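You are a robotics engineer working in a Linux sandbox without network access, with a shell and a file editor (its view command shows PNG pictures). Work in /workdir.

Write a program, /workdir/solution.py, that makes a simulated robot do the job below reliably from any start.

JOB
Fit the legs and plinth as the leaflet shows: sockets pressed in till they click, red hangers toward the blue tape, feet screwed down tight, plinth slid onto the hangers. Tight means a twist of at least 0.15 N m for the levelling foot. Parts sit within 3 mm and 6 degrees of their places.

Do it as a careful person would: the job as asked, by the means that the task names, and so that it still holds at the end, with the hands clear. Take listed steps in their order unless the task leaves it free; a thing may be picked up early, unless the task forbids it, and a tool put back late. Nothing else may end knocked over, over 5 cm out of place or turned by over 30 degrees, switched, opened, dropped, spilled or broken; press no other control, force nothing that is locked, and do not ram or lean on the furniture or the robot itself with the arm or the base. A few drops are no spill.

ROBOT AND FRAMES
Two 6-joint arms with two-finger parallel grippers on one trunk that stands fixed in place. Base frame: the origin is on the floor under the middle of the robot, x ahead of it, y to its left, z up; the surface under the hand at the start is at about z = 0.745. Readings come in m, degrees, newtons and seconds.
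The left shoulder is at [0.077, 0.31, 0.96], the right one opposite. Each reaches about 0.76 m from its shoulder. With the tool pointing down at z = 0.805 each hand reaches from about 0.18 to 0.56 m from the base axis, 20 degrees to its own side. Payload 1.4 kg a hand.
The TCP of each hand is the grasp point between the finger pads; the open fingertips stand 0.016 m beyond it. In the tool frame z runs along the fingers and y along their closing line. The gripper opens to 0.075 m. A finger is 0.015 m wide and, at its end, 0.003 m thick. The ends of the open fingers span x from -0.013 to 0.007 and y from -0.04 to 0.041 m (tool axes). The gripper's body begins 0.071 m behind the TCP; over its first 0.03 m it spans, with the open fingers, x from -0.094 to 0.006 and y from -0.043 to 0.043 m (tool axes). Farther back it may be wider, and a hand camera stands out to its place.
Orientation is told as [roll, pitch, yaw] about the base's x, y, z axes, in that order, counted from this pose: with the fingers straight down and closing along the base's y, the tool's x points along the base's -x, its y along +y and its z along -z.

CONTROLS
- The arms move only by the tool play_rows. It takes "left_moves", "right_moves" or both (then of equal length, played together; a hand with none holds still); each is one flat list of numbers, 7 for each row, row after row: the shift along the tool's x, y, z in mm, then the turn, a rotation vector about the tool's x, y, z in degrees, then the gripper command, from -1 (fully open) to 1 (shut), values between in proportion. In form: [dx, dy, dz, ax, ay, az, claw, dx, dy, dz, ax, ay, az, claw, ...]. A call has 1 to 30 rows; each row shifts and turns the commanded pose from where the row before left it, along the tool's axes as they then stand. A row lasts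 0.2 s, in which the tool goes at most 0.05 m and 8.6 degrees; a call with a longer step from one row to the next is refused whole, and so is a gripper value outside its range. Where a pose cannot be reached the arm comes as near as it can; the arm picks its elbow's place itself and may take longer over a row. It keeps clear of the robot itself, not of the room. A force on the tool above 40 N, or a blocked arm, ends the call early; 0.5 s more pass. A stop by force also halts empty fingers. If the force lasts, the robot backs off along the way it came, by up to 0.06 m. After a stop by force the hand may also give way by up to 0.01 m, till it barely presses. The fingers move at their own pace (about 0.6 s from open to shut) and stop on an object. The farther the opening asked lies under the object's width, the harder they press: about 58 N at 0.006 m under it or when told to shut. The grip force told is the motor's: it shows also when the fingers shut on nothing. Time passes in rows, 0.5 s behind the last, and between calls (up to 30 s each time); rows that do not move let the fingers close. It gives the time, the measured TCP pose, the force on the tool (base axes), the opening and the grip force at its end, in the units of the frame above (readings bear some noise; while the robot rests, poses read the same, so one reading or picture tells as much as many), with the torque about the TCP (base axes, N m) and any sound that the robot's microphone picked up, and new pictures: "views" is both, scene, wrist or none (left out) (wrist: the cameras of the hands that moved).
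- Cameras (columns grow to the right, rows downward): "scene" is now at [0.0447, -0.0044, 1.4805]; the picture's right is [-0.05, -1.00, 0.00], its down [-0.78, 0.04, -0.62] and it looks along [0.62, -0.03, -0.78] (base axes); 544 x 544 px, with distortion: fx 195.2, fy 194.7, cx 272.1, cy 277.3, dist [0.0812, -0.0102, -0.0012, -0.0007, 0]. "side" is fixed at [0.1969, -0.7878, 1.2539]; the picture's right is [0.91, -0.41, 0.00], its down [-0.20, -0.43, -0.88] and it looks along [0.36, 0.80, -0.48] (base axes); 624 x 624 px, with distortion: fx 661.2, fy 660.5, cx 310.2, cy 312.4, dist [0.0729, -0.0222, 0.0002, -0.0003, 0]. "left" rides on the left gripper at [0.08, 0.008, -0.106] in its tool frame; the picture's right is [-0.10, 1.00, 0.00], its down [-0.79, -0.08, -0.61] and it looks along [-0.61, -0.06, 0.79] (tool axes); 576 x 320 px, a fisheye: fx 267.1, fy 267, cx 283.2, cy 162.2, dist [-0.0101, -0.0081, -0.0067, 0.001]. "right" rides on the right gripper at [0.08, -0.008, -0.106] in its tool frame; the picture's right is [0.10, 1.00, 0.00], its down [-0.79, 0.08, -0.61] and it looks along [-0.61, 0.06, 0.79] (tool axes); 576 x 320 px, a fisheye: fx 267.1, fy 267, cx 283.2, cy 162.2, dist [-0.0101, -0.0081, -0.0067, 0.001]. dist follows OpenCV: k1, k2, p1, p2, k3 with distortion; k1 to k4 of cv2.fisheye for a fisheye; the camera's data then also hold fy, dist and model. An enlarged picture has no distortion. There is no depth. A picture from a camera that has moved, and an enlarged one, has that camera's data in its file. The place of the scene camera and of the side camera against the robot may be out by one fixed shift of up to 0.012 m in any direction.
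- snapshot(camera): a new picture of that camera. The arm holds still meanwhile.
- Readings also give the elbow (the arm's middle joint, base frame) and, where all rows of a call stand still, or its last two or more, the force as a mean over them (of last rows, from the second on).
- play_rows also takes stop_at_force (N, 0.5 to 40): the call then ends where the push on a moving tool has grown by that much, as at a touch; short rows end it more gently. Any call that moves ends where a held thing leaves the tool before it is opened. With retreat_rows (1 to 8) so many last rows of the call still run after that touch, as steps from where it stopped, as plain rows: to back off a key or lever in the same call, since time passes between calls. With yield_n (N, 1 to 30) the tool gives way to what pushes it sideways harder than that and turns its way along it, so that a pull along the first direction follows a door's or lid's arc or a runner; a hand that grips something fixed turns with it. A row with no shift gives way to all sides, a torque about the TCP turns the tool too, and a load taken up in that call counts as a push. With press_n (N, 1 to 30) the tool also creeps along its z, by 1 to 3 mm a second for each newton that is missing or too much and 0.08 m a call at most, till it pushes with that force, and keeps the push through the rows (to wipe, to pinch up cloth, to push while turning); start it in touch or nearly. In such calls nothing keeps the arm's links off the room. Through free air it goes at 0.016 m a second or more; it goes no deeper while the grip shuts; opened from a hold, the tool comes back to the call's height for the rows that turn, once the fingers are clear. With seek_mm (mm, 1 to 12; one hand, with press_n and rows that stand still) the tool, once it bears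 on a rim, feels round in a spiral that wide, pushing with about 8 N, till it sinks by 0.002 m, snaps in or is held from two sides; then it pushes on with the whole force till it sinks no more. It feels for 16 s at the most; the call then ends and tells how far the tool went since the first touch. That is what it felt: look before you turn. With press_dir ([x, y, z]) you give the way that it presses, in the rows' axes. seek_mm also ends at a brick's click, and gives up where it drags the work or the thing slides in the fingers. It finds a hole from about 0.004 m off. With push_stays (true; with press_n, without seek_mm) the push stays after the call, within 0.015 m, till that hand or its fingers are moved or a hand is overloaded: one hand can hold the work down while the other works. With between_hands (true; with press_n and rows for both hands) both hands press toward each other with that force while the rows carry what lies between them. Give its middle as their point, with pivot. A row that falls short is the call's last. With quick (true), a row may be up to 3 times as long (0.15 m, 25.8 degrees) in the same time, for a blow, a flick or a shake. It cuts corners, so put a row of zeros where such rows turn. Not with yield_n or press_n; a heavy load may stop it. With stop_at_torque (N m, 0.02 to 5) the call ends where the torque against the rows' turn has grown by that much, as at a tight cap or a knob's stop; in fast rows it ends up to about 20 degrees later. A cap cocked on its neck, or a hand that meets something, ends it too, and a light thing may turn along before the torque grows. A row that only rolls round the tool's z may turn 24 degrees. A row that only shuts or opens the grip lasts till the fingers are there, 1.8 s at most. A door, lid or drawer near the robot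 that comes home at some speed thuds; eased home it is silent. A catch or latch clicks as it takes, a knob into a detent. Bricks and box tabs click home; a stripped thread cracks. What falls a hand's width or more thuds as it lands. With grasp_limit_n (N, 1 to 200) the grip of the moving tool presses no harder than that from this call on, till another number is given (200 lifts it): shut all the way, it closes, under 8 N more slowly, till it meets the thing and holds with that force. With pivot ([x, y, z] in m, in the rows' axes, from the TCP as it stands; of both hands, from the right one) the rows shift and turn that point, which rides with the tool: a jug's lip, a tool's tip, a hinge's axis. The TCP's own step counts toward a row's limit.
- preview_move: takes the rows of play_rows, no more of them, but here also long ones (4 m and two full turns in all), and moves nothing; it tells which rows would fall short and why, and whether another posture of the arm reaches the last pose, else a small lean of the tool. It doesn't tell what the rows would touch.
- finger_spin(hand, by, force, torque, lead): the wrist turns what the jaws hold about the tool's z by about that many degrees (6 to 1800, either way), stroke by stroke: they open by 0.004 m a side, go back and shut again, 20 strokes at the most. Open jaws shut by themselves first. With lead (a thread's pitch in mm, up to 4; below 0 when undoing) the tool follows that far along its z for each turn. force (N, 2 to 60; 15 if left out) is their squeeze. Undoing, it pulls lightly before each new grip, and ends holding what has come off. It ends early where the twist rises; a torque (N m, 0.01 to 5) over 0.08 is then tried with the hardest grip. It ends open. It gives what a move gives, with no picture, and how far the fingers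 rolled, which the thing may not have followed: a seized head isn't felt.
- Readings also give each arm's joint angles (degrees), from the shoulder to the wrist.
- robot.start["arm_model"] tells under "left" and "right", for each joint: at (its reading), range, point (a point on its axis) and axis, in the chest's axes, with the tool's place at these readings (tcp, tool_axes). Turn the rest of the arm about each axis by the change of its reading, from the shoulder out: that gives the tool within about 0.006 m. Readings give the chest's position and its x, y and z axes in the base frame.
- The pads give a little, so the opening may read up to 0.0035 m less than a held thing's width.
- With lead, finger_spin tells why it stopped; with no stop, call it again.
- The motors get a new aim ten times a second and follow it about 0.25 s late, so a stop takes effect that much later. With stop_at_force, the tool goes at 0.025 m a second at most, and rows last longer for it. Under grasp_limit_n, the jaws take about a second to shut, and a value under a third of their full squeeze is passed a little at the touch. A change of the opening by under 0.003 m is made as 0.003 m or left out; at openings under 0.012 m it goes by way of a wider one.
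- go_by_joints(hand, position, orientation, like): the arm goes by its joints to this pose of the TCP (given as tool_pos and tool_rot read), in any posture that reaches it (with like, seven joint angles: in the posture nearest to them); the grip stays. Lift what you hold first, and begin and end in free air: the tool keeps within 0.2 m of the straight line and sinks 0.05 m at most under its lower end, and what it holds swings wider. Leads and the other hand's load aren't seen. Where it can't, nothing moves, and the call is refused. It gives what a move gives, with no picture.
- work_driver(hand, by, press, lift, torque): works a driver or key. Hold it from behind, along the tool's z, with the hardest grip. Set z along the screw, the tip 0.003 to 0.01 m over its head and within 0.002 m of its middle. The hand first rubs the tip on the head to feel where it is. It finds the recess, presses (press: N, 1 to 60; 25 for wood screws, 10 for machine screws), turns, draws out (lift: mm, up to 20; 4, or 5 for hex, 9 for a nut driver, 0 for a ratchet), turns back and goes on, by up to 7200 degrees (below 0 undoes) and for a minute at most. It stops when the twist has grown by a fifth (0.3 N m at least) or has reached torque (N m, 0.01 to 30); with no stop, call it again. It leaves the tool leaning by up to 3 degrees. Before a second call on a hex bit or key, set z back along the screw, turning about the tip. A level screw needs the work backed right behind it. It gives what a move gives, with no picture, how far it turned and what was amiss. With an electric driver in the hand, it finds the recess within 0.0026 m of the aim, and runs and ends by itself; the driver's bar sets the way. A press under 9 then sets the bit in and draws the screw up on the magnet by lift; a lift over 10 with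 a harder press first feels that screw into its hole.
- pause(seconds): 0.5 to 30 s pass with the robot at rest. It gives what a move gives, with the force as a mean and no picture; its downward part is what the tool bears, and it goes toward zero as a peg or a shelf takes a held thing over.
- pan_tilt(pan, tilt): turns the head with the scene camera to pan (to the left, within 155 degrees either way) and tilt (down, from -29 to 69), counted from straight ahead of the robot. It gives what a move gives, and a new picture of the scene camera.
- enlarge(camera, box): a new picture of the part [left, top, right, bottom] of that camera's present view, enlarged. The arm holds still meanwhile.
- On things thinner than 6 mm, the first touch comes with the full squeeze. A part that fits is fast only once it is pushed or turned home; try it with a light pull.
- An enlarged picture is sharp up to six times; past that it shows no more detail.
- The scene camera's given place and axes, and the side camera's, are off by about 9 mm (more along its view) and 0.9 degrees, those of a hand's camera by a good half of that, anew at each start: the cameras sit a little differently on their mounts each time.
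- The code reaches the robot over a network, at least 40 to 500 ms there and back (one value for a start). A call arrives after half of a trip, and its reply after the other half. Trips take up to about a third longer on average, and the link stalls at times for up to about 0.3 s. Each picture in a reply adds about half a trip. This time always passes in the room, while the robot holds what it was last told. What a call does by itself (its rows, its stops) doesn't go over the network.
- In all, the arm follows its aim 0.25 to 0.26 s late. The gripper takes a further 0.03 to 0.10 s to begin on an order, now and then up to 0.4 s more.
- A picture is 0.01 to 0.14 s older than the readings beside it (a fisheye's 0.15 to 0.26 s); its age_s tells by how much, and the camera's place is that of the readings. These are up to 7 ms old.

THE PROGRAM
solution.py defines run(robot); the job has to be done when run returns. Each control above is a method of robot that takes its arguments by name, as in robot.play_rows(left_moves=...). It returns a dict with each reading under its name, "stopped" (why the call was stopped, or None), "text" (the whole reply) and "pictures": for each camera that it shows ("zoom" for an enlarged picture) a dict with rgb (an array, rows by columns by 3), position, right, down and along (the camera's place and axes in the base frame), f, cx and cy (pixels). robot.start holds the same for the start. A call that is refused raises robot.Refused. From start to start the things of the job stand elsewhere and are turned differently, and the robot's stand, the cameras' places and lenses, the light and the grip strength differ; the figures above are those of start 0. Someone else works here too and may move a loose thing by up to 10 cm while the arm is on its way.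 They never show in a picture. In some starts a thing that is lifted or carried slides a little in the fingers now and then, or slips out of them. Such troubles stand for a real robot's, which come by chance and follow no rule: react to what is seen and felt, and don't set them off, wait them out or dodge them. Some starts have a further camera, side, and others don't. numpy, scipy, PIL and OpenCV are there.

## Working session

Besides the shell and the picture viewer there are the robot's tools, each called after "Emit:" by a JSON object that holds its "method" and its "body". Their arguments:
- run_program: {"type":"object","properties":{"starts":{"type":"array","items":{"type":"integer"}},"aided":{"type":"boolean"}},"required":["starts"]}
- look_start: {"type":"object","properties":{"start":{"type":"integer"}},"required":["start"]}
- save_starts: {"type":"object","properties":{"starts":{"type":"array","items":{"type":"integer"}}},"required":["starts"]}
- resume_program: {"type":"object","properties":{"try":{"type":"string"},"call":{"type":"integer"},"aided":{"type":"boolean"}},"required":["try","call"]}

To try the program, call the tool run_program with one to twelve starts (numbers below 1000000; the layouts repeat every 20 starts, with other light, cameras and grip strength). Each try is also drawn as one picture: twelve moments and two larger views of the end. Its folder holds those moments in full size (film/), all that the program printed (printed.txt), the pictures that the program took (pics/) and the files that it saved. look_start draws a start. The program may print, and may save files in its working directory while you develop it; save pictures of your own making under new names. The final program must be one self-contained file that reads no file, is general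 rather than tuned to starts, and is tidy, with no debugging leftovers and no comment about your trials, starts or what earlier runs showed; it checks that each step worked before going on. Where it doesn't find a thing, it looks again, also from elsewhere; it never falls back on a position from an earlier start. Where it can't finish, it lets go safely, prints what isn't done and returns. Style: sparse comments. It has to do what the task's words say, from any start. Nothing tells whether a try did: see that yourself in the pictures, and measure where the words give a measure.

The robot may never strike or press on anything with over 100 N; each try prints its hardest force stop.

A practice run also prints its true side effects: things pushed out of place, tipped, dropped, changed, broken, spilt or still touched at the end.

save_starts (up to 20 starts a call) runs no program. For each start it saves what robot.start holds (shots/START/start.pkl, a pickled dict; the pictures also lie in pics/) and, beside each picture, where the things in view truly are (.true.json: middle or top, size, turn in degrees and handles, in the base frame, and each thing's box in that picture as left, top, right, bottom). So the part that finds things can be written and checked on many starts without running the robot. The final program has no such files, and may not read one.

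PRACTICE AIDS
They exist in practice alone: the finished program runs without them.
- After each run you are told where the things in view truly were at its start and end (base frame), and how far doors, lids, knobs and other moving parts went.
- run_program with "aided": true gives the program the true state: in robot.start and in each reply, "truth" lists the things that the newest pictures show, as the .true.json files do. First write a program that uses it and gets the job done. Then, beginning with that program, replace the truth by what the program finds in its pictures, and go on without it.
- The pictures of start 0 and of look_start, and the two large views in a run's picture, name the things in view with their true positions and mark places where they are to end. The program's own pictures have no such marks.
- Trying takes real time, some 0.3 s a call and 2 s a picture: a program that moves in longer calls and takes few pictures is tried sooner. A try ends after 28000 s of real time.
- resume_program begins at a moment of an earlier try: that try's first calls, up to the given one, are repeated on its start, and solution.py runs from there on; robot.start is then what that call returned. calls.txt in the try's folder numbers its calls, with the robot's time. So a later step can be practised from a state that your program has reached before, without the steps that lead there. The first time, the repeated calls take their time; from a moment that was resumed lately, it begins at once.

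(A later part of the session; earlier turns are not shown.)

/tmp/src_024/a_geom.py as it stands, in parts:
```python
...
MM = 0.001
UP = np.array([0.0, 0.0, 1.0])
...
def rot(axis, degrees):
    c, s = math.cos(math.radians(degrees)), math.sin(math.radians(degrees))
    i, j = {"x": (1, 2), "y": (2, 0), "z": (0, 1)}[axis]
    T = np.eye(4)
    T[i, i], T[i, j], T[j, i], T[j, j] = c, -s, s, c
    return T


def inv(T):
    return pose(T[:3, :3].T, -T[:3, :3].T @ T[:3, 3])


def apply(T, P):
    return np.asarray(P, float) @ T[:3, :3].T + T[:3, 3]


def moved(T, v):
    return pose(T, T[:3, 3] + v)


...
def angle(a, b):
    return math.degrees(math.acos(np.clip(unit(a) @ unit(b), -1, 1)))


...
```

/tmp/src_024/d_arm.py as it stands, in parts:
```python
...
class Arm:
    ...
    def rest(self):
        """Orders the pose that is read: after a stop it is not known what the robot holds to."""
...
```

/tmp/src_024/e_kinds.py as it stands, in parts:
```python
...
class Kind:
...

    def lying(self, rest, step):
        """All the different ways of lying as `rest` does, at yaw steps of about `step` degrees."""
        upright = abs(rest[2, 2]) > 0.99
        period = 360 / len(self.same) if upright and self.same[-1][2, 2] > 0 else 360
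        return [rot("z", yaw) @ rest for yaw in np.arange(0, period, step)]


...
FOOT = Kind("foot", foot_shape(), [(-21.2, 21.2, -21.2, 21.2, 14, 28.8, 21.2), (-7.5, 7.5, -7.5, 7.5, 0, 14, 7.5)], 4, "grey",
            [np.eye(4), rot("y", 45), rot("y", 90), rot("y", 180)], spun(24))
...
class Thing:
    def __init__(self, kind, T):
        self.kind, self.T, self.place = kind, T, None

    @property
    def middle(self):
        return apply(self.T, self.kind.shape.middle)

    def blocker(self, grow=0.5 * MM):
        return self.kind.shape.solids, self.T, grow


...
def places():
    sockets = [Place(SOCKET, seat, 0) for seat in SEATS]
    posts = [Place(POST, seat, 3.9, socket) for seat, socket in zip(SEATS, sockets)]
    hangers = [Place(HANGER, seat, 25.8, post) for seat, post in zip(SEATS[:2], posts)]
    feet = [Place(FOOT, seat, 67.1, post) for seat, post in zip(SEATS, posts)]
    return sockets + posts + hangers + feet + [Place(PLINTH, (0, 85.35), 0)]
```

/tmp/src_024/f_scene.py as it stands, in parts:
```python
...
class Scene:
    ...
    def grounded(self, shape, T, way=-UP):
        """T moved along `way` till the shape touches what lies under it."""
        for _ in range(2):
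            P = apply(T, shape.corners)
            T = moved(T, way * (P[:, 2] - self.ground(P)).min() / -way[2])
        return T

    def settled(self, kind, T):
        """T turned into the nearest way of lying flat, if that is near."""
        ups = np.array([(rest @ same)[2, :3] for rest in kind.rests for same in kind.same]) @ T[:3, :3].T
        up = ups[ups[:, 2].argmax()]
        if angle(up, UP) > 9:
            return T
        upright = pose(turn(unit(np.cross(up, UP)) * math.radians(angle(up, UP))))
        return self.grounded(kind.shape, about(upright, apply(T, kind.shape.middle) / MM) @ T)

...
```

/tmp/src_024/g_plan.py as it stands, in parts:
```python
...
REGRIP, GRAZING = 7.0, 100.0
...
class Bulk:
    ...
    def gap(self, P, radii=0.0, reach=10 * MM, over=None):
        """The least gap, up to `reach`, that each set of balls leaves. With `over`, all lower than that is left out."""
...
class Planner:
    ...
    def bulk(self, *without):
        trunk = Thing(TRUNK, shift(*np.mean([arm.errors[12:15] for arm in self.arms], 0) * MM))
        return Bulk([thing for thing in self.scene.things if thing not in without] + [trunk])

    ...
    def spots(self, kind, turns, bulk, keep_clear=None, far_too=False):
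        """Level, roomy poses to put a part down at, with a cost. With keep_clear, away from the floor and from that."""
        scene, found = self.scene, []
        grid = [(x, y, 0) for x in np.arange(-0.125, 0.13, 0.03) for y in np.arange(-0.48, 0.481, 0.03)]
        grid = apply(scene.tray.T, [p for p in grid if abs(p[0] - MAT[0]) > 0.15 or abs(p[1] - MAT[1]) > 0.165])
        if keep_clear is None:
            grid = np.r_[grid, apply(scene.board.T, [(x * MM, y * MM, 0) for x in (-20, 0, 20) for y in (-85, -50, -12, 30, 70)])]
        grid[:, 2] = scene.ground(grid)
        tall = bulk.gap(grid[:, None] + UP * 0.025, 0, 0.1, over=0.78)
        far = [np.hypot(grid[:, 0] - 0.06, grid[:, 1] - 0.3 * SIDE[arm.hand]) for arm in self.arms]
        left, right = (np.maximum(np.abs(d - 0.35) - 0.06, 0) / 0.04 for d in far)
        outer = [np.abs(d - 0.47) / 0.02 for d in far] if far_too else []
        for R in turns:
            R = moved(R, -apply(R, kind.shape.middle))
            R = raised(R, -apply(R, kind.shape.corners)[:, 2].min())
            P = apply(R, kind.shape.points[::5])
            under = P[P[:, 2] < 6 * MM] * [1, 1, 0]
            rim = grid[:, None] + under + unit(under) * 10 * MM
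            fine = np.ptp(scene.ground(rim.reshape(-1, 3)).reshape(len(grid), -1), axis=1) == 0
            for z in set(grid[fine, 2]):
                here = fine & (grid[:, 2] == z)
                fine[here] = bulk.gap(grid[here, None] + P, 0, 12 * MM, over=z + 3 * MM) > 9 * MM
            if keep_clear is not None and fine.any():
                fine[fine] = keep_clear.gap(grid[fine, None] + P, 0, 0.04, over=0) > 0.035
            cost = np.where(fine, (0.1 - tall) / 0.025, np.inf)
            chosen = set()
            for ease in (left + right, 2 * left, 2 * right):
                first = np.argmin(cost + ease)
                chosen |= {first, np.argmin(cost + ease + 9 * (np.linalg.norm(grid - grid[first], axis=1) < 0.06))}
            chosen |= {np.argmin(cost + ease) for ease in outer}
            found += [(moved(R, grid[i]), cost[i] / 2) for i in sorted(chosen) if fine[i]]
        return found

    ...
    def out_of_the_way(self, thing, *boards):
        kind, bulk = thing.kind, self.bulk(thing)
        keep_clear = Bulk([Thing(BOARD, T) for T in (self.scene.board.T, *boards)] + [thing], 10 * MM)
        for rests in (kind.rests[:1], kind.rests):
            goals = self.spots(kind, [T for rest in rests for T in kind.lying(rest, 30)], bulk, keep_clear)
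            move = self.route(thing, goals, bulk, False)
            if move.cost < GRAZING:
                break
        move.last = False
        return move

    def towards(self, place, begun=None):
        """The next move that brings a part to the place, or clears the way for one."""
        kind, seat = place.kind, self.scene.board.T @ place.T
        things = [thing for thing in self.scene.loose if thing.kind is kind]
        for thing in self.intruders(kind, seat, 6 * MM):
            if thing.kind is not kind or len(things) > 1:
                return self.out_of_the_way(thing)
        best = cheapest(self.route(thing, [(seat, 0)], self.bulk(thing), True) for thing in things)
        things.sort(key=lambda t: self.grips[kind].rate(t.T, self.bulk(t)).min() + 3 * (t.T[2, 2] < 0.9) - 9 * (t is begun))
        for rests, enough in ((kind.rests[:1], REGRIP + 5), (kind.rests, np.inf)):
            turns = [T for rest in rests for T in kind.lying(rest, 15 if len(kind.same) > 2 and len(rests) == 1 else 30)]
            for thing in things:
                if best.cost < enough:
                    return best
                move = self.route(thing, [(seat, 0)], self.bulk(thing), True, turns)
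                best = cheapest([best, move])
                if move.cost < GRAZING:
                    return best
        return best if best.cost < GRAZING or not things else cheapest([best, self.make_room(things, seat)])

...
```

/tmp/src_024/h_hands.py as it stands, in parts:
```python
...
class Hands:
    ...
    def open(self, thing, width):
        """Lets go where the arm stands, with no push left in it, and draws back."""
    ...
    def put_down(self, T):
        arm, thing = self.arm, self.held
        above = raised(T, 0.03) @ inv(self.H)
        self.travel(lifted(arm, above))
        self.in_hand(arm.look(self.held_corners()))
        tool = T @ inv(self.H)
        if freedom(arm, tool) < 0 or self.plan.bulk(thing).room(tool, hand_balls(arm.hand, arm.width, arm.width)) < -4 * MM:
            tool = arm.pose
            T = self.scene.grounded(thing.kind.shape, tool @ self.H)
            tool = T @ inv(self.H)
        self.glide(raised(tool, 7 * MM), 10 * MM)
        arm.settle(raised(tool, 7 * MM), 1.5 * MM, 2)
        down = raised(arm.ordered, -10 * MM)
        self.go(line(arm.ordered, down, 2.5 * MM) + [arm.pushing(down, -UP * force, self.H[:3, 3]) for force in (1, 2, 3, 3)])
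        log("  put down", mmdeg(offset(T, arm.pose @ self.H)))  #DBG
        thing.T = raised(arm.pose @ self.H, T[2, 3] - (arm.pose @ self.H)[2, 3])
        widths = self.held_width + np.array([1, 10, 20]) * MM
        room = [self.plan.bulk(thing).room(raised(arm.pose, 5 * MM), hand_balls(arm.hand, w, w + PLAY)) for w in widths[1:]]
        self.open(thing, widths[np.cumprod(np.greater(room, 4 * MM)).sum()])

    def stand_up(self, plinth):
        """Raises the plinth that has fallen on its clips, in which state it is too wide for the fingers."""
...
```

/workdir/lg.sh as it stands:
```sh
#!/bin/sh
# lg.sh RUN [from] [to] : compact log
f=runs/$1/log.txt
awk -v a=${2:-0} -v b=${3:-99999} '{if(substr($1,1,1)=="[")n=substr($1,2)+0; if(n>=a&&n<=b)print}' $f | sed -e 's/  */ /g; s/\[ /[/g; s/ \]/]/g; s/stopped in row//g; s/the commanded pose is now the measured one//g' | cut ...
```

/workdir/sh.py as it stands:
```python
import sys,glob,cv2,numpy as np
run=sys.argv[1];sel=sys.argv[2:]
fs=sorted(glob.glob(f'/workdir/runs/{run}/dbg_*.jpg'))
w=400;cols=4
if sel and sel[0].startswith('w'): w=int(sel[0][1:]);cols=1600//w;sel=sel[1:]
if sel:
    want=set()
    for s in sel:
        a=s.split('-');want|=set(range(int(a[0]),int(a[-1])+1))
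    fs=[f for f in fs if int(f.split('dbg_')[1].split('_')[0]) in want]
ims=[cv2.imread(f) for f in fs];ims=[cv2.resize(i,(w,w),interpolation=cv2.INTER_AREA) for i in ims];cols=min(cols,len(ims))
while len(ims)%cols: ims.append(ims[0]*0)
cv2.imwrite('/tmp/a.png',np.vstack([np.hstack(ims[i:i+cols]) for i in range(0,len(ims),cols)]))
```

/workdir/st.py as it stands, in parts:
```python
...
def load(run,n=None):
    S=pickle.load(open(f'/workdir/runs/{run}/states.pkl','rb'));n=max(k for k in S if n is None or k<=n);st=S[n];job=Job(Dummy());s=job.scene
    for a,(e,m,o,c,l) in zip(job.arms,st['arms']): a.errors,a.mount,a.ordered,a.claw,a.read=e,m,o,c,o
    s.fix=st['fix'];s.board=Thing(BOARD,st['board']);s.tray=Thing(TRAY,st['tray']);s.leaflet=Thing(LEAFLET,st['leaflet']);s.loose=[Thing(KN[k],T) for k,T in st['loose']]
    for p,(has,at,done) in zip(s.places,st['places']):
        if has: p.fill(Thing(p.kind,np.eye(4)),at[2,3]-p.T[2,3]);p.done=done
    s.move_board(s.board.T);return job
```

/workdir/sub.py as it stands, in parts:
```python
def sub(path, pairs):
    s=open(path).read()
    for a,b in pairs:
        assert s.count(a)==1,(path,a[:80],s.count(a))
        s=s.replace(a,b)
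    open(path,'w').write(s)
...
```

View /tmp/a.png

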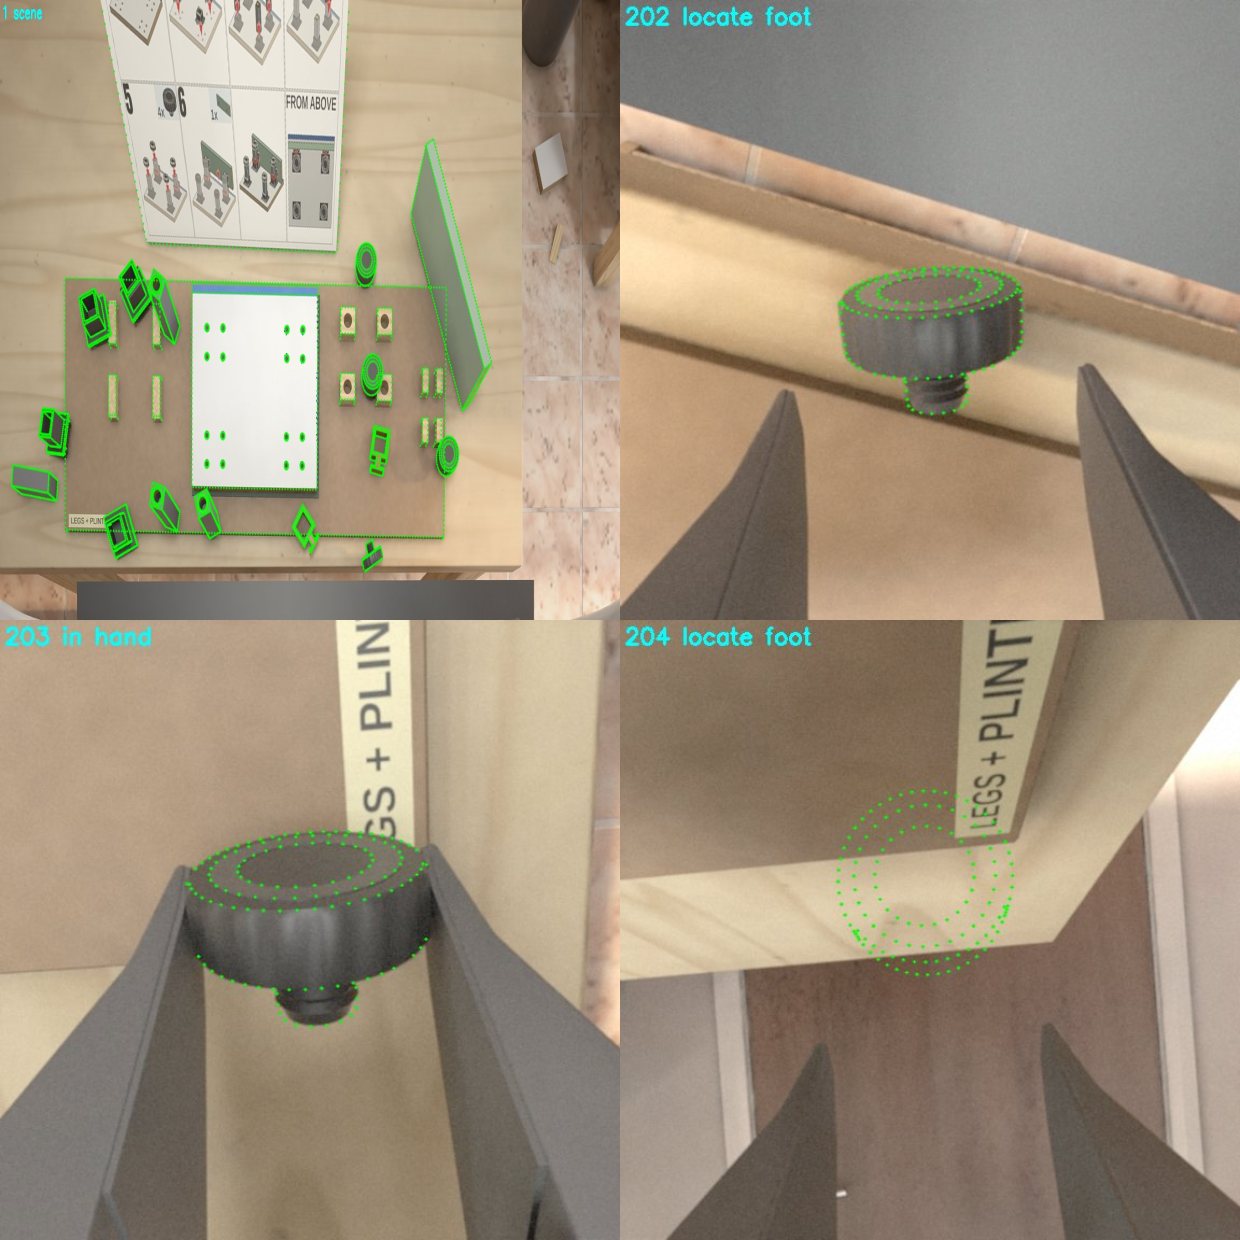

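```bash
cd /workdir; cat > /tmp/p3.py <<'EOF'
from sub import *
sub('src/e_kinds.py',[
('''    def lying(self, rest, step):''','''    @property
    def steady(self):
        """The rests in which it may be put down: on its rim a foot would roll away."""
        return [rest for rest in self.rests if self is not FOOT or abs(rest[2, 2]) > 0.5]

    def lying(self, rest, step):'''),
])
sub('src/g_plan.py',[
('''        for rests in (kind.rests[:1], kind.rests):
            goals''','''        for rests in (kind.rests[:1], kind.steady):
            goals'''),
('''((kind.rests[:1], REGRIP + 5), (kind.rests, np.inf))''','''((kind.rests[:1], REGRIP + 5), (kind.steady, np.inf))'''),
('''        tall = bulk.gap(grid[:, None] + UP * 0.025, 0, 0.1, over=0.78)
''','''        tall = bulk.gap(grid[:, None] + UP * 0.025, 0, 0.1, over=0.78)
        x, y, _ = apply(inv(scene.tray.T), grid).T
        brink = 12 * (kind is FOOT) * ((x < -0.1) | (np.abs(y) > 0.43))
'''),
('''np.where(fine, (0.1 - tall) / 0.025, np.inf)''','''np.where(fine, (0.1 - tall) / 0.025 + brink, np.inf)'''),
])
sub('src/h_hands.py',[('''        for rests in (kind.rests[:1], kind.rests):
            for T, cost''','''        for rests in (kind.rests[:1], kind.steady):
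            for T, cost''')])
EOF
python3 /tmp/p3.py; ./build.sh exp/dev.py exp/e12.py; cat st.py; cat > /tmp/t7.py <<'EOF'
exec(open('/workdir/st.py').read())
job=load('024_start207',937);s=job.scene;place=s.places[13];t=[t for t in s.loose if t.kind is FOOT][0]
print(t.T, t.middle)
for i in range(4):
    t0=time.time();m=job.plan.towards(place,t)
    if m.cost==np.inf: print('X');break
    print(m.arm.hand,m.cost,m.goal[:3,3],m.goal[:3,2],angle((m.start@m.G)[:3,2],-UP),angle((m.goal@m.G)[:3,2],-UP),time.time()-t0);m.thing.T=m.goal
    if m.last: break
EOF
python3 /tmp/t7.py
```

```text
import glob,pickle,re,sys,time
for _f in sorted(glob.glob('/workdir/src/*.py')): exec(compile(open(_f).read(),_f,'exec'))
np.set_printoptions(precision=2,suppress=True,linewidth=200)
def log(*a): print(*a)
def mmdeg(x): return x*np.r_[[1000]*3,[57.3]*3]
KN={k.name:k for k in PARTS+(BOARD,TRAY,LEAFLET)}
class Dummy:
    def __init__(s): s.start=pickle.load(open('/workdir/shots/0/start.pkl','rb'))
def load(run,n=None):
    S=pickle.load(open(f'/workdir/runs/{run}/states.pkl','rb'));n=max(k for k in S if n is None or k<=n);st=S[n];job=Job(Dummy());s=job.scene
    for a,(e,m,o,c,l) in zip(job.arms,st['arms']): a.errors,a.mount,a.ordered,a.claw,a.read=e,m,o,c,o
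    s.fix=st['fix'];s.board=Thing(BOARD,st['board']);s.tray=Thing(TRAY,st['tray']);s.leaflet=Thing(LEAFLET,st['leaflet']);s.loose=[Thing(KN[k],T) for k,T in st['loose']]
    for p,(has,at,done) in zip(s.places,st['places']):
        if has: p.fill(Thing(p.kind,np.eye(4)),at[2,3]-p.T[2,3]);p.done=done
    s.move_board(s.board.T);return job
[[ 0.01  0.41 -0.91  0.23]
 [ 0.34 -0.86 -0.38 -0.13]
 [-0.94 -0.3  -0.15  0.77]
 [ 0.    0.    0.    1.  ]] [ 0.22 -0.13  0.77]
X
```

```bash
cd /workdir; ./lg.sh 024_start202 245 300; echo; ./lg.sh 024_start209 205 310 | grep -vE "#[0-9]+ (floor|in hand)"
```

```text
[247 508] #46 locate socket 0.93/234 [5.7 4.1 -7. 8.1 -2.7 0.1]
[252 516] take [0.06 -0.31 0.85 0.27 -0. 0.04] width 33.4 34.5
[256 521] #47 in hand 0.96/192 [-0.4 -0. 0. -0.9 -1.6 -0.3]
[256 521] #48 floor 1.00 0.99/209 [0.4 1. -1. -0.1 -0.3 0.2]
[262 527] #49 in hand 0.92/192 [0.6 -0.1 -0.3 -0. -0.4 -0.1]
[262 527] #50 floor 1.00 0.99/160 [-1. -1.1 -2.1 0. -0.2 -0.2]
[262 527] poised [-0.75 -1.04 1.03 -0.15 -0. -0.21]
[265 536] ! play_rows None  18 (left hand): the force on the tool passed its limit at 40 N (the readings are from after the stop); 
[266 537] TROUBLE  18 (left hand): the force on the tool passed its limit at 40 N (the readings are from after the stop); 
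[269 542] #51 in hand 0.90/191 [-0.2 1.4 1. 0.1 0.5 -1.]
[273 550] put down [-0.23 -0.22 -1.52 0.02 0.14 0.17]
[287 564] still socket 0.93 269
[287 564] still socket 0.91 274
[287 564] still socket 0.97 251
[287 564] left? socket 0.12 258 [-0.06 1.16 3.64] 0.07
[287 564] #52 SURVEY board [0.45 -0.01] -109.45 0.95 missing [0, 0, 0, 0, 0] []
[287 564] STEP socket 1
[287 564] board effort 20.75 28.02
[287 564] MOVE left socket 4.56 True [0.48 -0. 0.78] [0.53 0.05 0.77] 20.88 22.5
[290 578] #53 locate socket 0.88/236 [1.9 -0.9 -2.9 1.7 -1.1 0.4]
[295 586] take [1.19 0.76 1.69 -0.42 0.23 0.16] width 33.2 34.5
[299 590] #54 in hand 0.87/192 [-1. 0.1 0.7 -0.2 1.1 -0.4]
[299 590] #55 floor 1.00 1.00/159 [-0.9 0.4 -1.3 -0. -0.2 0.1]

[206 341] poised [1.91 0.63 0.53 -0.18 -0.36 0.14]
[210 353] corner [-0.7 -0.71 -0.] [2.23 1.11 1.09 2.21] lean 28.42 depth 3.68 [-6.53 -2.55 6.29 -0.5 0.92 -1.33]
[212 353] in? 4.37 -6.92 1.59 -0.53
[215 357] in? 0.63 -7.74 -6.33 -0.25
[221 362] poised [-0.03 -0.91 3.99 -0.47 0.17 0.03]
[225 365] poised [1.04 -0.62 0.65 -0.22 0.15 0.08]
[229 377] corner [-0.71 0.71 -0.] [2.3 1.15 1.16 2.31] lean 27.22 depth 2.69 [-6.7 6.99 7.27 1.4 1.65 -0.14]
[231 377] in? -6.91 -4.76 0.98 -0.07
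[234 381] in? -7.83 -5.44 -9.01 0.71
[239 385] poised [-0.06 0.05 2.59 -0.4 0.38 -0.11]
[243 397] corner [0.7 0.71 -0.] [2.3 1.15 1.17 2.32] lean 27.96 depth 2.22 [11.35 4.88 7.74 0.37 -1.84 0.62]
[245 397] in? -6.11 12.96 1.14 0.54
[248 401] in? -6.91 11.34 -5.18 0.16
[254 406] poised [0.2 -0.94 2.84 -0.48 0. 0.7]
[258 418] corner [0.71 -0.71 -0.] [2.57 1.34 1.34 2.57] lean 31.87 depth 2.22 [7.93 -6.45 7.77 -1.38 -1.92 -0.83]
[260 418] in? 9.04 7.53 -0.25 -0.86
[263 421] in? 7.15 7.53 -12.39 -0.35
[268 425] poised [-0.53 1.14 3.16 0.04 0.7 0.17]
[272 438] corner [-0.71 -0.71 0.] [2.35 1.19 1.18 2.34] lean 28.97 depth 3.25 [-8.81 -4.99 6.78 -0.63 1.17 -1.85]
[274 438] in? 7.8 -10.72 1.35 -1.79
[277 441] in? 3.94 -11.35 -7.24 -1.75
[277 441] TROUBLE the socket does not go in
[283 452] put down [-0.49 0.17 -0.92 -0.01 -0.06 0.03]
[299 462] still socket 0.96 271
[299 462] still socket 0.98 288
[299 462] left? socket 0.16 274 [-0.18 -2.91 4.03] 0.08
[299 462] #82 SURVEY board [0.33 0.05] -90.02 0.99 missing [0, 0, 0, 0, 0] []
[299 462] STEP socket 0
[299 462] board effort 8.57 0
[299 462] MOVE left socket 0.48 True [0.4 0.07 0.78] [0.38 -0.03 0.77] 5.9 7.5
[302 473] #83 locate socket 0.97/236 [2.5 0.2 -1.7 -0.6 -1.7 -0.7]
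[307 478] take [0.6 0.27 0.21 -0.08 0.01 0.01] width 33.1 34.5
```

```bash
cd /workdir; cat > /tmp/p4.py <<'EOF'
from sub import *
sub('src/e_kinds.py',[
('''        """The rests in which it may be put down: on its rim a foot would roll away."""
        return [rest for rest in self.rests if self is not FOOT or abs(rest[2, 2]) > 0.5]
''','''        """The ways in which it may be put down. On its rim a foot would roll away; let go aslant, it tips onto its stem."""
        return [rot("y", tilt) for tilt in (0, 45, 65, 180)] if self is FOOT else self.rests
'''),
])
sub('src/f_scene.py',[
('''    def settled(self, kind, T):
        """T turned into the nearest way of lying flat, if that is near."""''','''    def settled(self, kind, T, within=9):
        """T turned into the nearest way of lying at rest, if that is within so many degrees."""'''),
('''        if angle(up, UP) > 9:''','''        if angle(up, UP) > within:'''),
])
sub('src/h_hands.py',[('''        self.open(thing, widths[np.cumprod(np.greater(room, 4 * MM)).sum()])
''','''        self.open(thing, widths[np.cumprod(np.greater(room, 4 * MM)).sum()])
        thing.T = self.scene.settled(thing.kind, thing.T, 25)
''')])
EOF
python3 /tmp/p4.py; cat > /tmp/t7.py <<'EOF'
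exec(open('/workdir/st.py').read())
def chain(job,t,place):
    seq=''
    for i in range(5):
        m=job.plan.towards(place,t)
        if m.cost==np.inf: return seq+'X'
        seq+=f'{m.arm.hand[0]}{m.cost:.0f}@{angle(m.goal[:3,2],UP):.0f} ';m.thing.T=job.scene.settled(FOOT,m.goal,25) if not m.last else m.goal
        if m.last: break
    return seq
job=load('024_start207',937);s=job.scene;place=s.places[13];t=[t for t in s.loose if t.kind is FOOT][0]
k=int(sys.argv[1])
if k==0: t0=time.time();print('as was',chain(job,t,place),time.time()-t0,flush=True)
for p in ([(0.22,-0.13),(0.23,0.35),(0.4,-0.22)],[(0.57,-0.13),(0.55,0.5),(0.3,-0.36)])[k]:
    out=[]
    for yaw in range(0,360,60):
        T=rot('z',yaw)@rot('y',90);T=s.grounded(FOOT.shape,moved(T,np.r_[p,0.8]-apply(T,FOOT.shape.middle)));t.T=T
        out.append(chain(job,t,place))
    print(p,out,flush=True)
EOF
(timeout 560 python3 /tmp/t7.py 0 > /tmp/o1 2>&1 & timeout 560 python3 /tmp/t7.py 1 > /tmp/o2 2>&1; wait); cat /tmp/o1 /tmp/o2
```

```text
as was l25@65 l3@0  4.598714351654053
(0.22, -0.13) ['r24@0 l0@0 ', 'l17@0 ', 'l125@0 ', 'r23@65 l3@0 ', 'r22@65 l3@0 ', 'r24@0 l0@0 ']
(0.23, 0.35) ['l24@0 l0@0 ', 'l24@0 l0@0 ', 'l25@0 ', 'l23@65 l3@0 ', 'l130@0 ', 'l27@0 l0@0 ']
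(0.4, -0.22) ['r21@45 l3@0 ', 'l18@0 ', 'l12@0 ', 'l13@0 ', 'r24@0 l0@0 ', 'r22@45 l3@0 ']
(0.57, -0.13) ['r26@65 l3@0 ', 'r28@65 l3@0 ', 'l132@0 ', 'l28@0 ', 'r141@0 ', 'r1@0 r40@45 l3@0 ']
(0.55, 0.5) ['l26@65 l3@0 ', 'l25@65 l3@0 ', 'l13@0 ', 'l12@0 ', 'l12@0 ', 'l22@0 ']
(0.3, -0.36) ['r27@0 l1@0 ', 'r30@0 l1@0 ', 'r24@0 l0@0 ', 'r21@65 l3@0 ', 'r26@0 l1@0 ', 'r24@0 l1@0 ']
```

```bash
cd /workdir; cat rr.py | head -20; python3 rr.py 024_start202 262 267 | cut -c1-260; ./lg.sh 024_start209 176 206; ls runs/024_start209 | grep dbg | sed -n 36,60p | tr '\n' ' '
```

```text
import pickle,sys,numpy as np
r=pickle.load(open(f'runs/{sys.argv[1]}/rec.pkl','rb'))
for i in range(int(sys.argv[2]),int(sys.argv[3])+1):
    x=r[i];a=x['args']
    if x['call']!='play_rows': print(i,x['call']);continue
    h='left' if 'left_moves' in a else 'right';m=np.reshape(a[h+'_moves'],(-1,7))
    print(i,h[0],len(m),np.round(m[:,:6].sum(0),0),round(m[-1,6],2),{k:v for k,v in a.items() if 'moves' not in k} or '','->',np.round(np.array(x[h+'_tool_pos'])*1000,1),x[h+'_tool_rot'],'F',x[h+'_ft_force'],'T',x[h+'_ft_torque'],'w',x[h+'_width'],x.get('heard') or '',(x['stopped'] or '')[:70])
262 enlarge
263 l 1 [ 0. -1. -1.  0. -0.  0.] 1.0  -> [514.8  38.7 814.7] [-6.2, -23.3, -17.0] F [-3.5, 3.4, 0.0] T [-0.02, -0.05, -0.06] w 0.0334  
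264 l 1 [-0. -0. -1. -0. -0. -0.] 1.0  -> [515.   39.9 815. ] [-6.2, -23.1, -16.9] F [-1.1, 0.1, -0.8] T [-0.02, 0.01, 0.0] w 0.0334  
265 l 30 [25. 14. 17. -7. -2.  1.] 1.0  -> [524.1  38.2 810.5] [-5.6, -25.2, -16.9] F [0.6, -0.1, 0.4] T [0.01, 0.01, -0.06] w 0.0332  stopped in row 18 (left hand): the force on the tool passed its limit 
266 go_by_joints
267 l 5 [-12.  -3. -27.   0.   0.  -0.] 1.0  -> [521.6  40.1 834.4] [-5.5, -24.5, -16.9] F [-0.7, 1.7, -1.2] T [-0.01, -0.04, 0.02] w 0.0332  
[181 313] #39 in hand 0.92/194 [0.1 -0.1 -0.2 0. -0.1 0.2]
[181 313] #40 floor 0.97 0.89/317 [-1.1 -0.3 3.3 -0.1 0.1 0.4]
[181 313] poised [-1.08 0.49 4.99 -0.05 0.28 0.17]
[186 317] #41 in hand 0.91/194 [-0.2 -0.1 -0. -0.1 -0.5 0.4]
[186 317] #42 floor 0.98 0.88/347 [0.4 0.1 3.1 -0.1 0.3 -0.3]
[186 317] poised [0.07 -0.33 -3.13 -0.03 0.83 -0.65]
[190 329] corner [0.7 -0.71 -0.] [2.32 1.16 1.15 2.3] lean 29.47 depth 3.18 [5.51 -6.67 6.81 -1.29 -1.25 -1.09]
[192 329] #43 in hand 0.89/195 [0.3 0.1 0.1 0.1 0.2 -0.3]
[192 329] #44 floor 0.96 0.86/350 [0.1 2.1 1.5 0.1 0.3 0.4]
[192 329] in? 9.02 4.95 1.06 -1.82
[195 332] #45 in hand 0.90/192 [-0.3 0.4 0.5 -0.6 0.4 -0.6]
[195 332] #46 floor 0.95 0.86/353 [0.4 -1. 3. -0.2 0.1 -0.1]
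[195 332] in? 5.07 1.91 -3.82 -2.63
[201 337] #47 in hand 0.90/195 [0.4 -0.5 -0.7 0.4 -0.5 0.7]
[201 337] #48 floor 0.96 0.92/338 [-1.4 -1.2 3. 0.1 -0.2 0.2]
[201 337] poised [-0.27 -0.57 4.17 -0.56 0.25 -0.42]
[206 341] #49 in hand 0.93/195 [-0.1 0. 0. -0. 0.1 -0.1]
[206 341] #50 floor 0.95 0.90/351 [0.8 0.6 3.2 0.1 -0.2 0.1]
[206 341] poised [1.91 0.63 0.53 -0.18 -0.36 0.14]
dbg_036_locate_socket.jpg dbg_037_in_hand.jpg dbg_038_floor_0.97.jpg dbg_039_in_hand.jpg dbg_040_floor_0.97.jpg dbg_041_in_hand.jpg dbg_042_floor_0.98.jpg dbg_043_in_hand.jpg dbg_044_floor_0.96.jpg dbg_045_in_hand.jpg dbg_046_floor_0.95.jpg dbg_047_in_hand.jpg dbg_048_floor_0.96.jpg dbg_049_in_hand.jpg dbg_050_floor_0.95.jpg dbg_051_in_hand.jpg dbg_052_floor_0.95.jpg dbg_053_in_hand.jpg dbg_054_floor_0.96.jpg dbg_055_in_hand.jpg dbg_056_floor_1.00.jpg dbg_057_in_hand.jpg dbg_058_floor_1.00.jpg dbg_059_in_hand.jpg dbg_060_floor_1.00.jpg 
```

```bash
cd /workdir; ./lg.sh 024_start209 134 181; python3 sh.py 024_start209 w530 41-44 55-56
```

```text
[134 228] STEP socket 1
[134 228] board effort 19.79 17.35
[134 228] DRAG left [-80. -40. 0. 0. 0. 0.]
[140 243] #33 floor 1.00 1.00/132 [-0.5 -0.1 1.1 -0.4 0.1 -0.1]
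[140 243] #34 fitted socket 0.96/221 [-0. -1.4 -1.9 -0.3 -0.7 0.1]
[144 248] take [-0.39 0.5 -0.14 -0.07 0.08 -0.07] width 33.1 34.5
[146 253] dragged [4.38 -0.38 0. 0. 0. -0.62] [3.6 -1.2 1.5]
[162 263] still socket 0.98 271
[162 263] still socket 0.97 288
[162 263] #35 SURVEY board [0.33 0.05] -90.04 0.99 missing [0, 0, 0, 0, 0] [('plinth', 'any way', 0.76), ('socket', 'any way', 0.75)]
[162 263] STEP socket 0
[162 263] board effort 8.6 0
[162 263] MOVE left socket 10.37 True [0.54 0.41 0.76] [0.38 -0.03 0.77] 11.85 30.0
[165 295] #36 locate socket 1.00/236 [5.9 7.1 -3.2 2.1 -1.9 -0.2]
[171 302] take [1.56 0.21 0.51 0.32 0.01 -0.08] width 33.1 34.5
[175 308] #37 in hand 0.94/193 [0.1 -0.2 0.4 -1.8 0. -0.5]
[175 308] #38 floor 0.97 0.90/360 [-1.1 -0.2 2.8 0. 0.4 -0.3]
[181 313] #39 in hand 0.92/194 [0.1 -0.1 -0.2 0. -0.1 0.2]
[181 313] #40 floor 0.97 0.89/317 [-1.1 -0.3 3.3 -0.1 0.1 0.4]
[181 313] poised [-1.08 0.49 4.99 -0.05 0.28 0.17]
```

View /tmp/a.png

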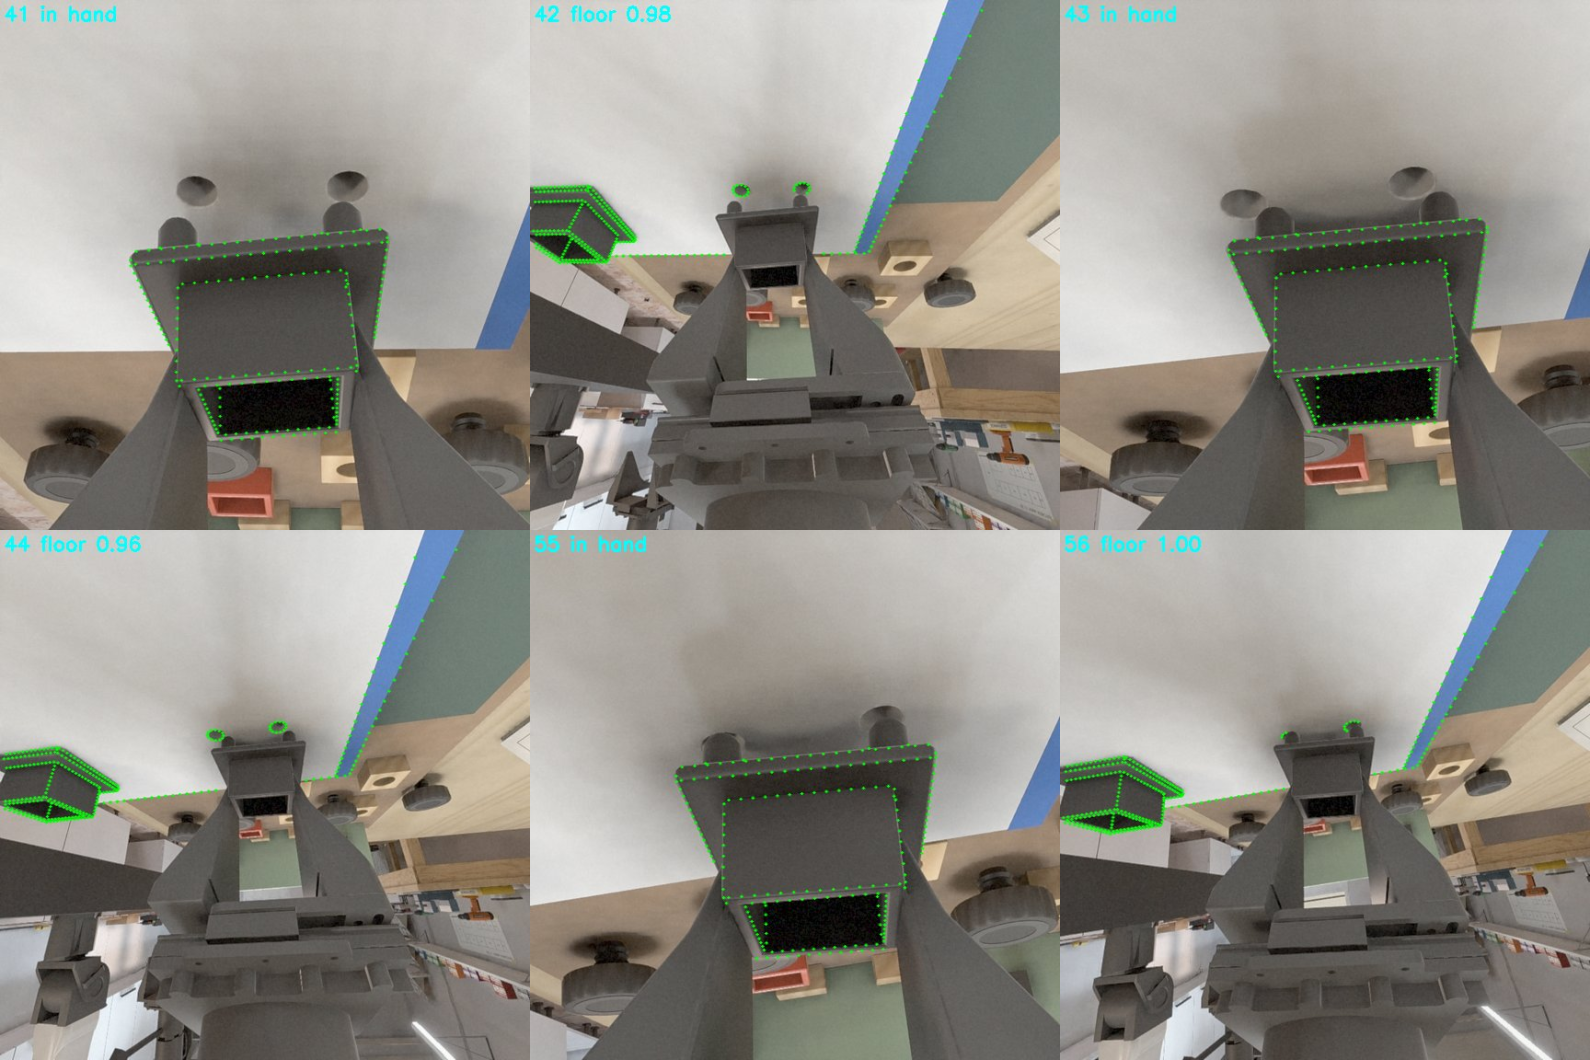

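```bash
cd /workdir; for s in 201 202 204 205 209 214 215 217 218; do f=runs/024_start$s/log.txt; echo "== $s snaps $(grep -c '! play_rows snap' $f) sounds: $(grep -oE '! [a-z_]+ [a-z]+' $f | grep -v 'rest' | awk '{print $3}' | sort | uniq -c | tr '\n' ' ') corners $(grep -c ' corner ' $f) stirred $(grep -c stirred $f) plinth $(grep -c '   plinth' $f) $(grep DONE $f | cut -c1-80)"; grep -E "inspect socket" $f | awk '{printf "%s ", $NF}'; echo; grep -E "harder" $f | sed 's/  */ /g' | tr '\n' ' ' | cut -c1-330; echo; done; grep -h "stroke: gap" runs/024_start2{01,05,17}/log.txt | grep -E "True" | sed 's/  */ /g' | cut -c1-130
```

```text
== 201 snaps 4 sounds:       4 snap  corners 10 stirred 4 plinth 3 [1263 2239] DONE [1, 1, 1, 1, 1, 1, 1, 1, 1, 1, 1, 1, 1, 1, 1]
True True True True 
[730 1299] harder 1.92 [-0.03, -0.29, 0.36] [937 1650] harder 0.39 [-0.11, -0.2, 0.6] [1077 1912] harder 1.3 [0.01, 0.1, 0.66] [1211 2165] harder 0.2 [0.15, -0.25, 0.67] 

== 202 snaps 4 sounds:       4 snap  corners 13 stirred 4 plinth 1 [1320 2590] DONE [1, 1, 1, 1, 1, 1, 1, 1, 1, 1, 1, 1, 1, 1, 1]
True True True True 
[763 1502] harder 1.08 [-0.08, -0.21, 0.49] [942 1845] harder 0.85 [0.06, 0.01, 0.75] [1104 2182] harder 2.69 [0.13, 0.12, 0.48] [1268 2513] harder 0.51 [0.24, -0.33, 0.71] 

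== 204 snaps 4 sounds:       4 snap  corners 11 stirred 4 plinth 2 [1159 1918] DONE [1, 1, 1, 1, 1, 1, 1, 1, 1, 1, 1, 1, 1, 1, 1]
True True True True 
[573 974] harder 1.34 [-0.03, -0.08, 0.64] [765 1283] harder 0.3 [0.15, -0.2, 0.72] [927 1542] harder 0.9 [-0.01, 0.04, 0.67] [1088 1815] harder 0.61 [-0.08, -0.04, 0.75] 

== 205 snaps 4 sounds:       4 snap  corners 11 stirred 4 plinth 3 [1135 1965] DONE [1, 1, 1, 1, 1, 1, 1, 1, 1, 1, 1, 1, 1, 1, 1]
True True True True 
[614 1026] harder 2.21 [-0.15, -0.21, 0.32] [765 1324] harder 1.08 [0.1, 0.03, 0.59] [905 1578] harder 0.4 [0.18, 0.18, 0.78] [1060 1853] harder 1.7 [-0.01, 0.0, 0.54] 

== 209 snaps 4 sounds:       4 snap  corners 16 stirred 4 plinth 1 [1269 2100] DONE [1, 1, 1, 1, 1, 1, 1, 1, 1, 1, 1, 1, 1, 1, 1]
True True True True 
[749 1226] harder 0.8 [0.0, -0.02, 0.64] [911 1511] harder 1.07 [-0.04, 0.12, 0.7] [1057 1763] harder 0.2 [0.13, 0.0, 0.75] [1218 2039] harder 1.9 [-0.16, 0.11, 0.44] 

== 214 snaps 4 sounds:       4 snap  corners 12 stirred 4 plinth 3 [1220 2494] DONE [1, 1, 1, 1, 1, 1, 1, 1, 1, 1, 1, 1, 1, 1, 1]
True True True True 
[690 1438] harder 1.05 [0.02, 0.08, 0.69] [866 1782] harder 1.1 [0.06, -0.2, 0.57] [993 2050] harder 1.8 [0.04, 0.09, 0.58] [1147 2355] harder 0.39 [0.03, 0.02, 0.82] 

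== 215 snaps 4 sounds:       4 snap  corners 10 stirred 4 plinth 1 [1049 1902] DONE [1, 1, 1, 1, 1, 1, 1, 1, 1, 1, 1, 1, 1, 1, 1]
True True True True 
[526 946] harder 0.5 [0.04, 0.22, 0.69] [702 1259] harder 0.93 [-0.15, -0.15, 0.58] [830 1517] harder 0.8 [-0.21, -0.44, 0.71] [994 1826] harder 1.2 [-0.01, 0.03, 0.72] 

== 217 snaps 4 sounds:       4 snap  corners 10 stirred 4 plinth 4 [1092 1891] DONE [1, 1, 1, 1, 1, 1, 1, 1, 1, 1, 1, 1, 1, 1, 1]
True True True True 
[579 992] harder 1.13 [0.04, 0.08, 0.64] [705 1236] harder 1.12 [0.03, 0.04, 0.69] [865 1517] harder 0.8 [0.06, 0.0, 0.73] [1024 1794] harder 0.79 [0.09, -0.05, 0.65] 

== 218 snaps 4 sounds:       4 snap  corners 13 stirred 4 plinth 3 [1269 2481] DONE [1, 1, 1, 1, 1, 1, 1, 1, 1, 1, 1, 1, 1, 1, 1]
True True True True 
[746 1450] harder 0.69 [-0.05, -0.06, 0.61] [908 1771] harder 0.78 [-0.01, 0.07, 0.68] [1061 2071] harder 0.4 [-0.25, -0.26, 0.78] [1216 2385] harder 1.3 [0.05, -0.2, 0.69] 

[734 1303] stroke: gap -0.2 [ 0.08 -0.1 -0.33] yaw -109.75 [0.48 0. ] True False
[941 1654] stroke: gap 0.14 [ 0.18 -0.36 0.14] yaw -128.63 [ 0.48 -0.03] True False
[1081 1915] stroke: gap -0.15 [0.05 0.33 0.73] yaw -128.56 [ 0.48 -0.03] True False
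[1215 2168] stroke: gap 1.71 [-0.01 0.26 -0.16] yaw -128.44 [ 0.48 -0.03] True False
[618 1029] stroke: gap 0.27 [-0.05 0.16 0.02] yaw -87.9 [0.44 0.14] True False
[769 1327] stroke: gap -1.03 [ 0.83 0.54 -1.63] yaw -87.77 [0.43 0.14] True False
[909 1580] stroke: gap -0.66 [-0.13 0.1 -0.3 ] yaw -88.06 [0.44 0.14] True False
[1064 1855] stroke: gap 1.88 [-0.8 -1.03 -1.26] yaw -90.51 [0.43 0.14] True False
[583 995] stroke: gap -0.52 [ 0.25 -0.28 -0.52] yaw -112.24 [0.38 0.04] True False
[709 1239] stroke: gap 0.37 [0.01 0.04 0.4 ] yaw -111.82 [0.39 0.03] True False
[869 1520] stroke: gap -0.42 [-0.38 1.23 0.51] yaw -111.87 [0.38 0.04] True False
[1028 1797] stroke: gap 0.09 [-0.32 -0.07 0.27] yaw -112.04 [0.38 0.04] True False
```

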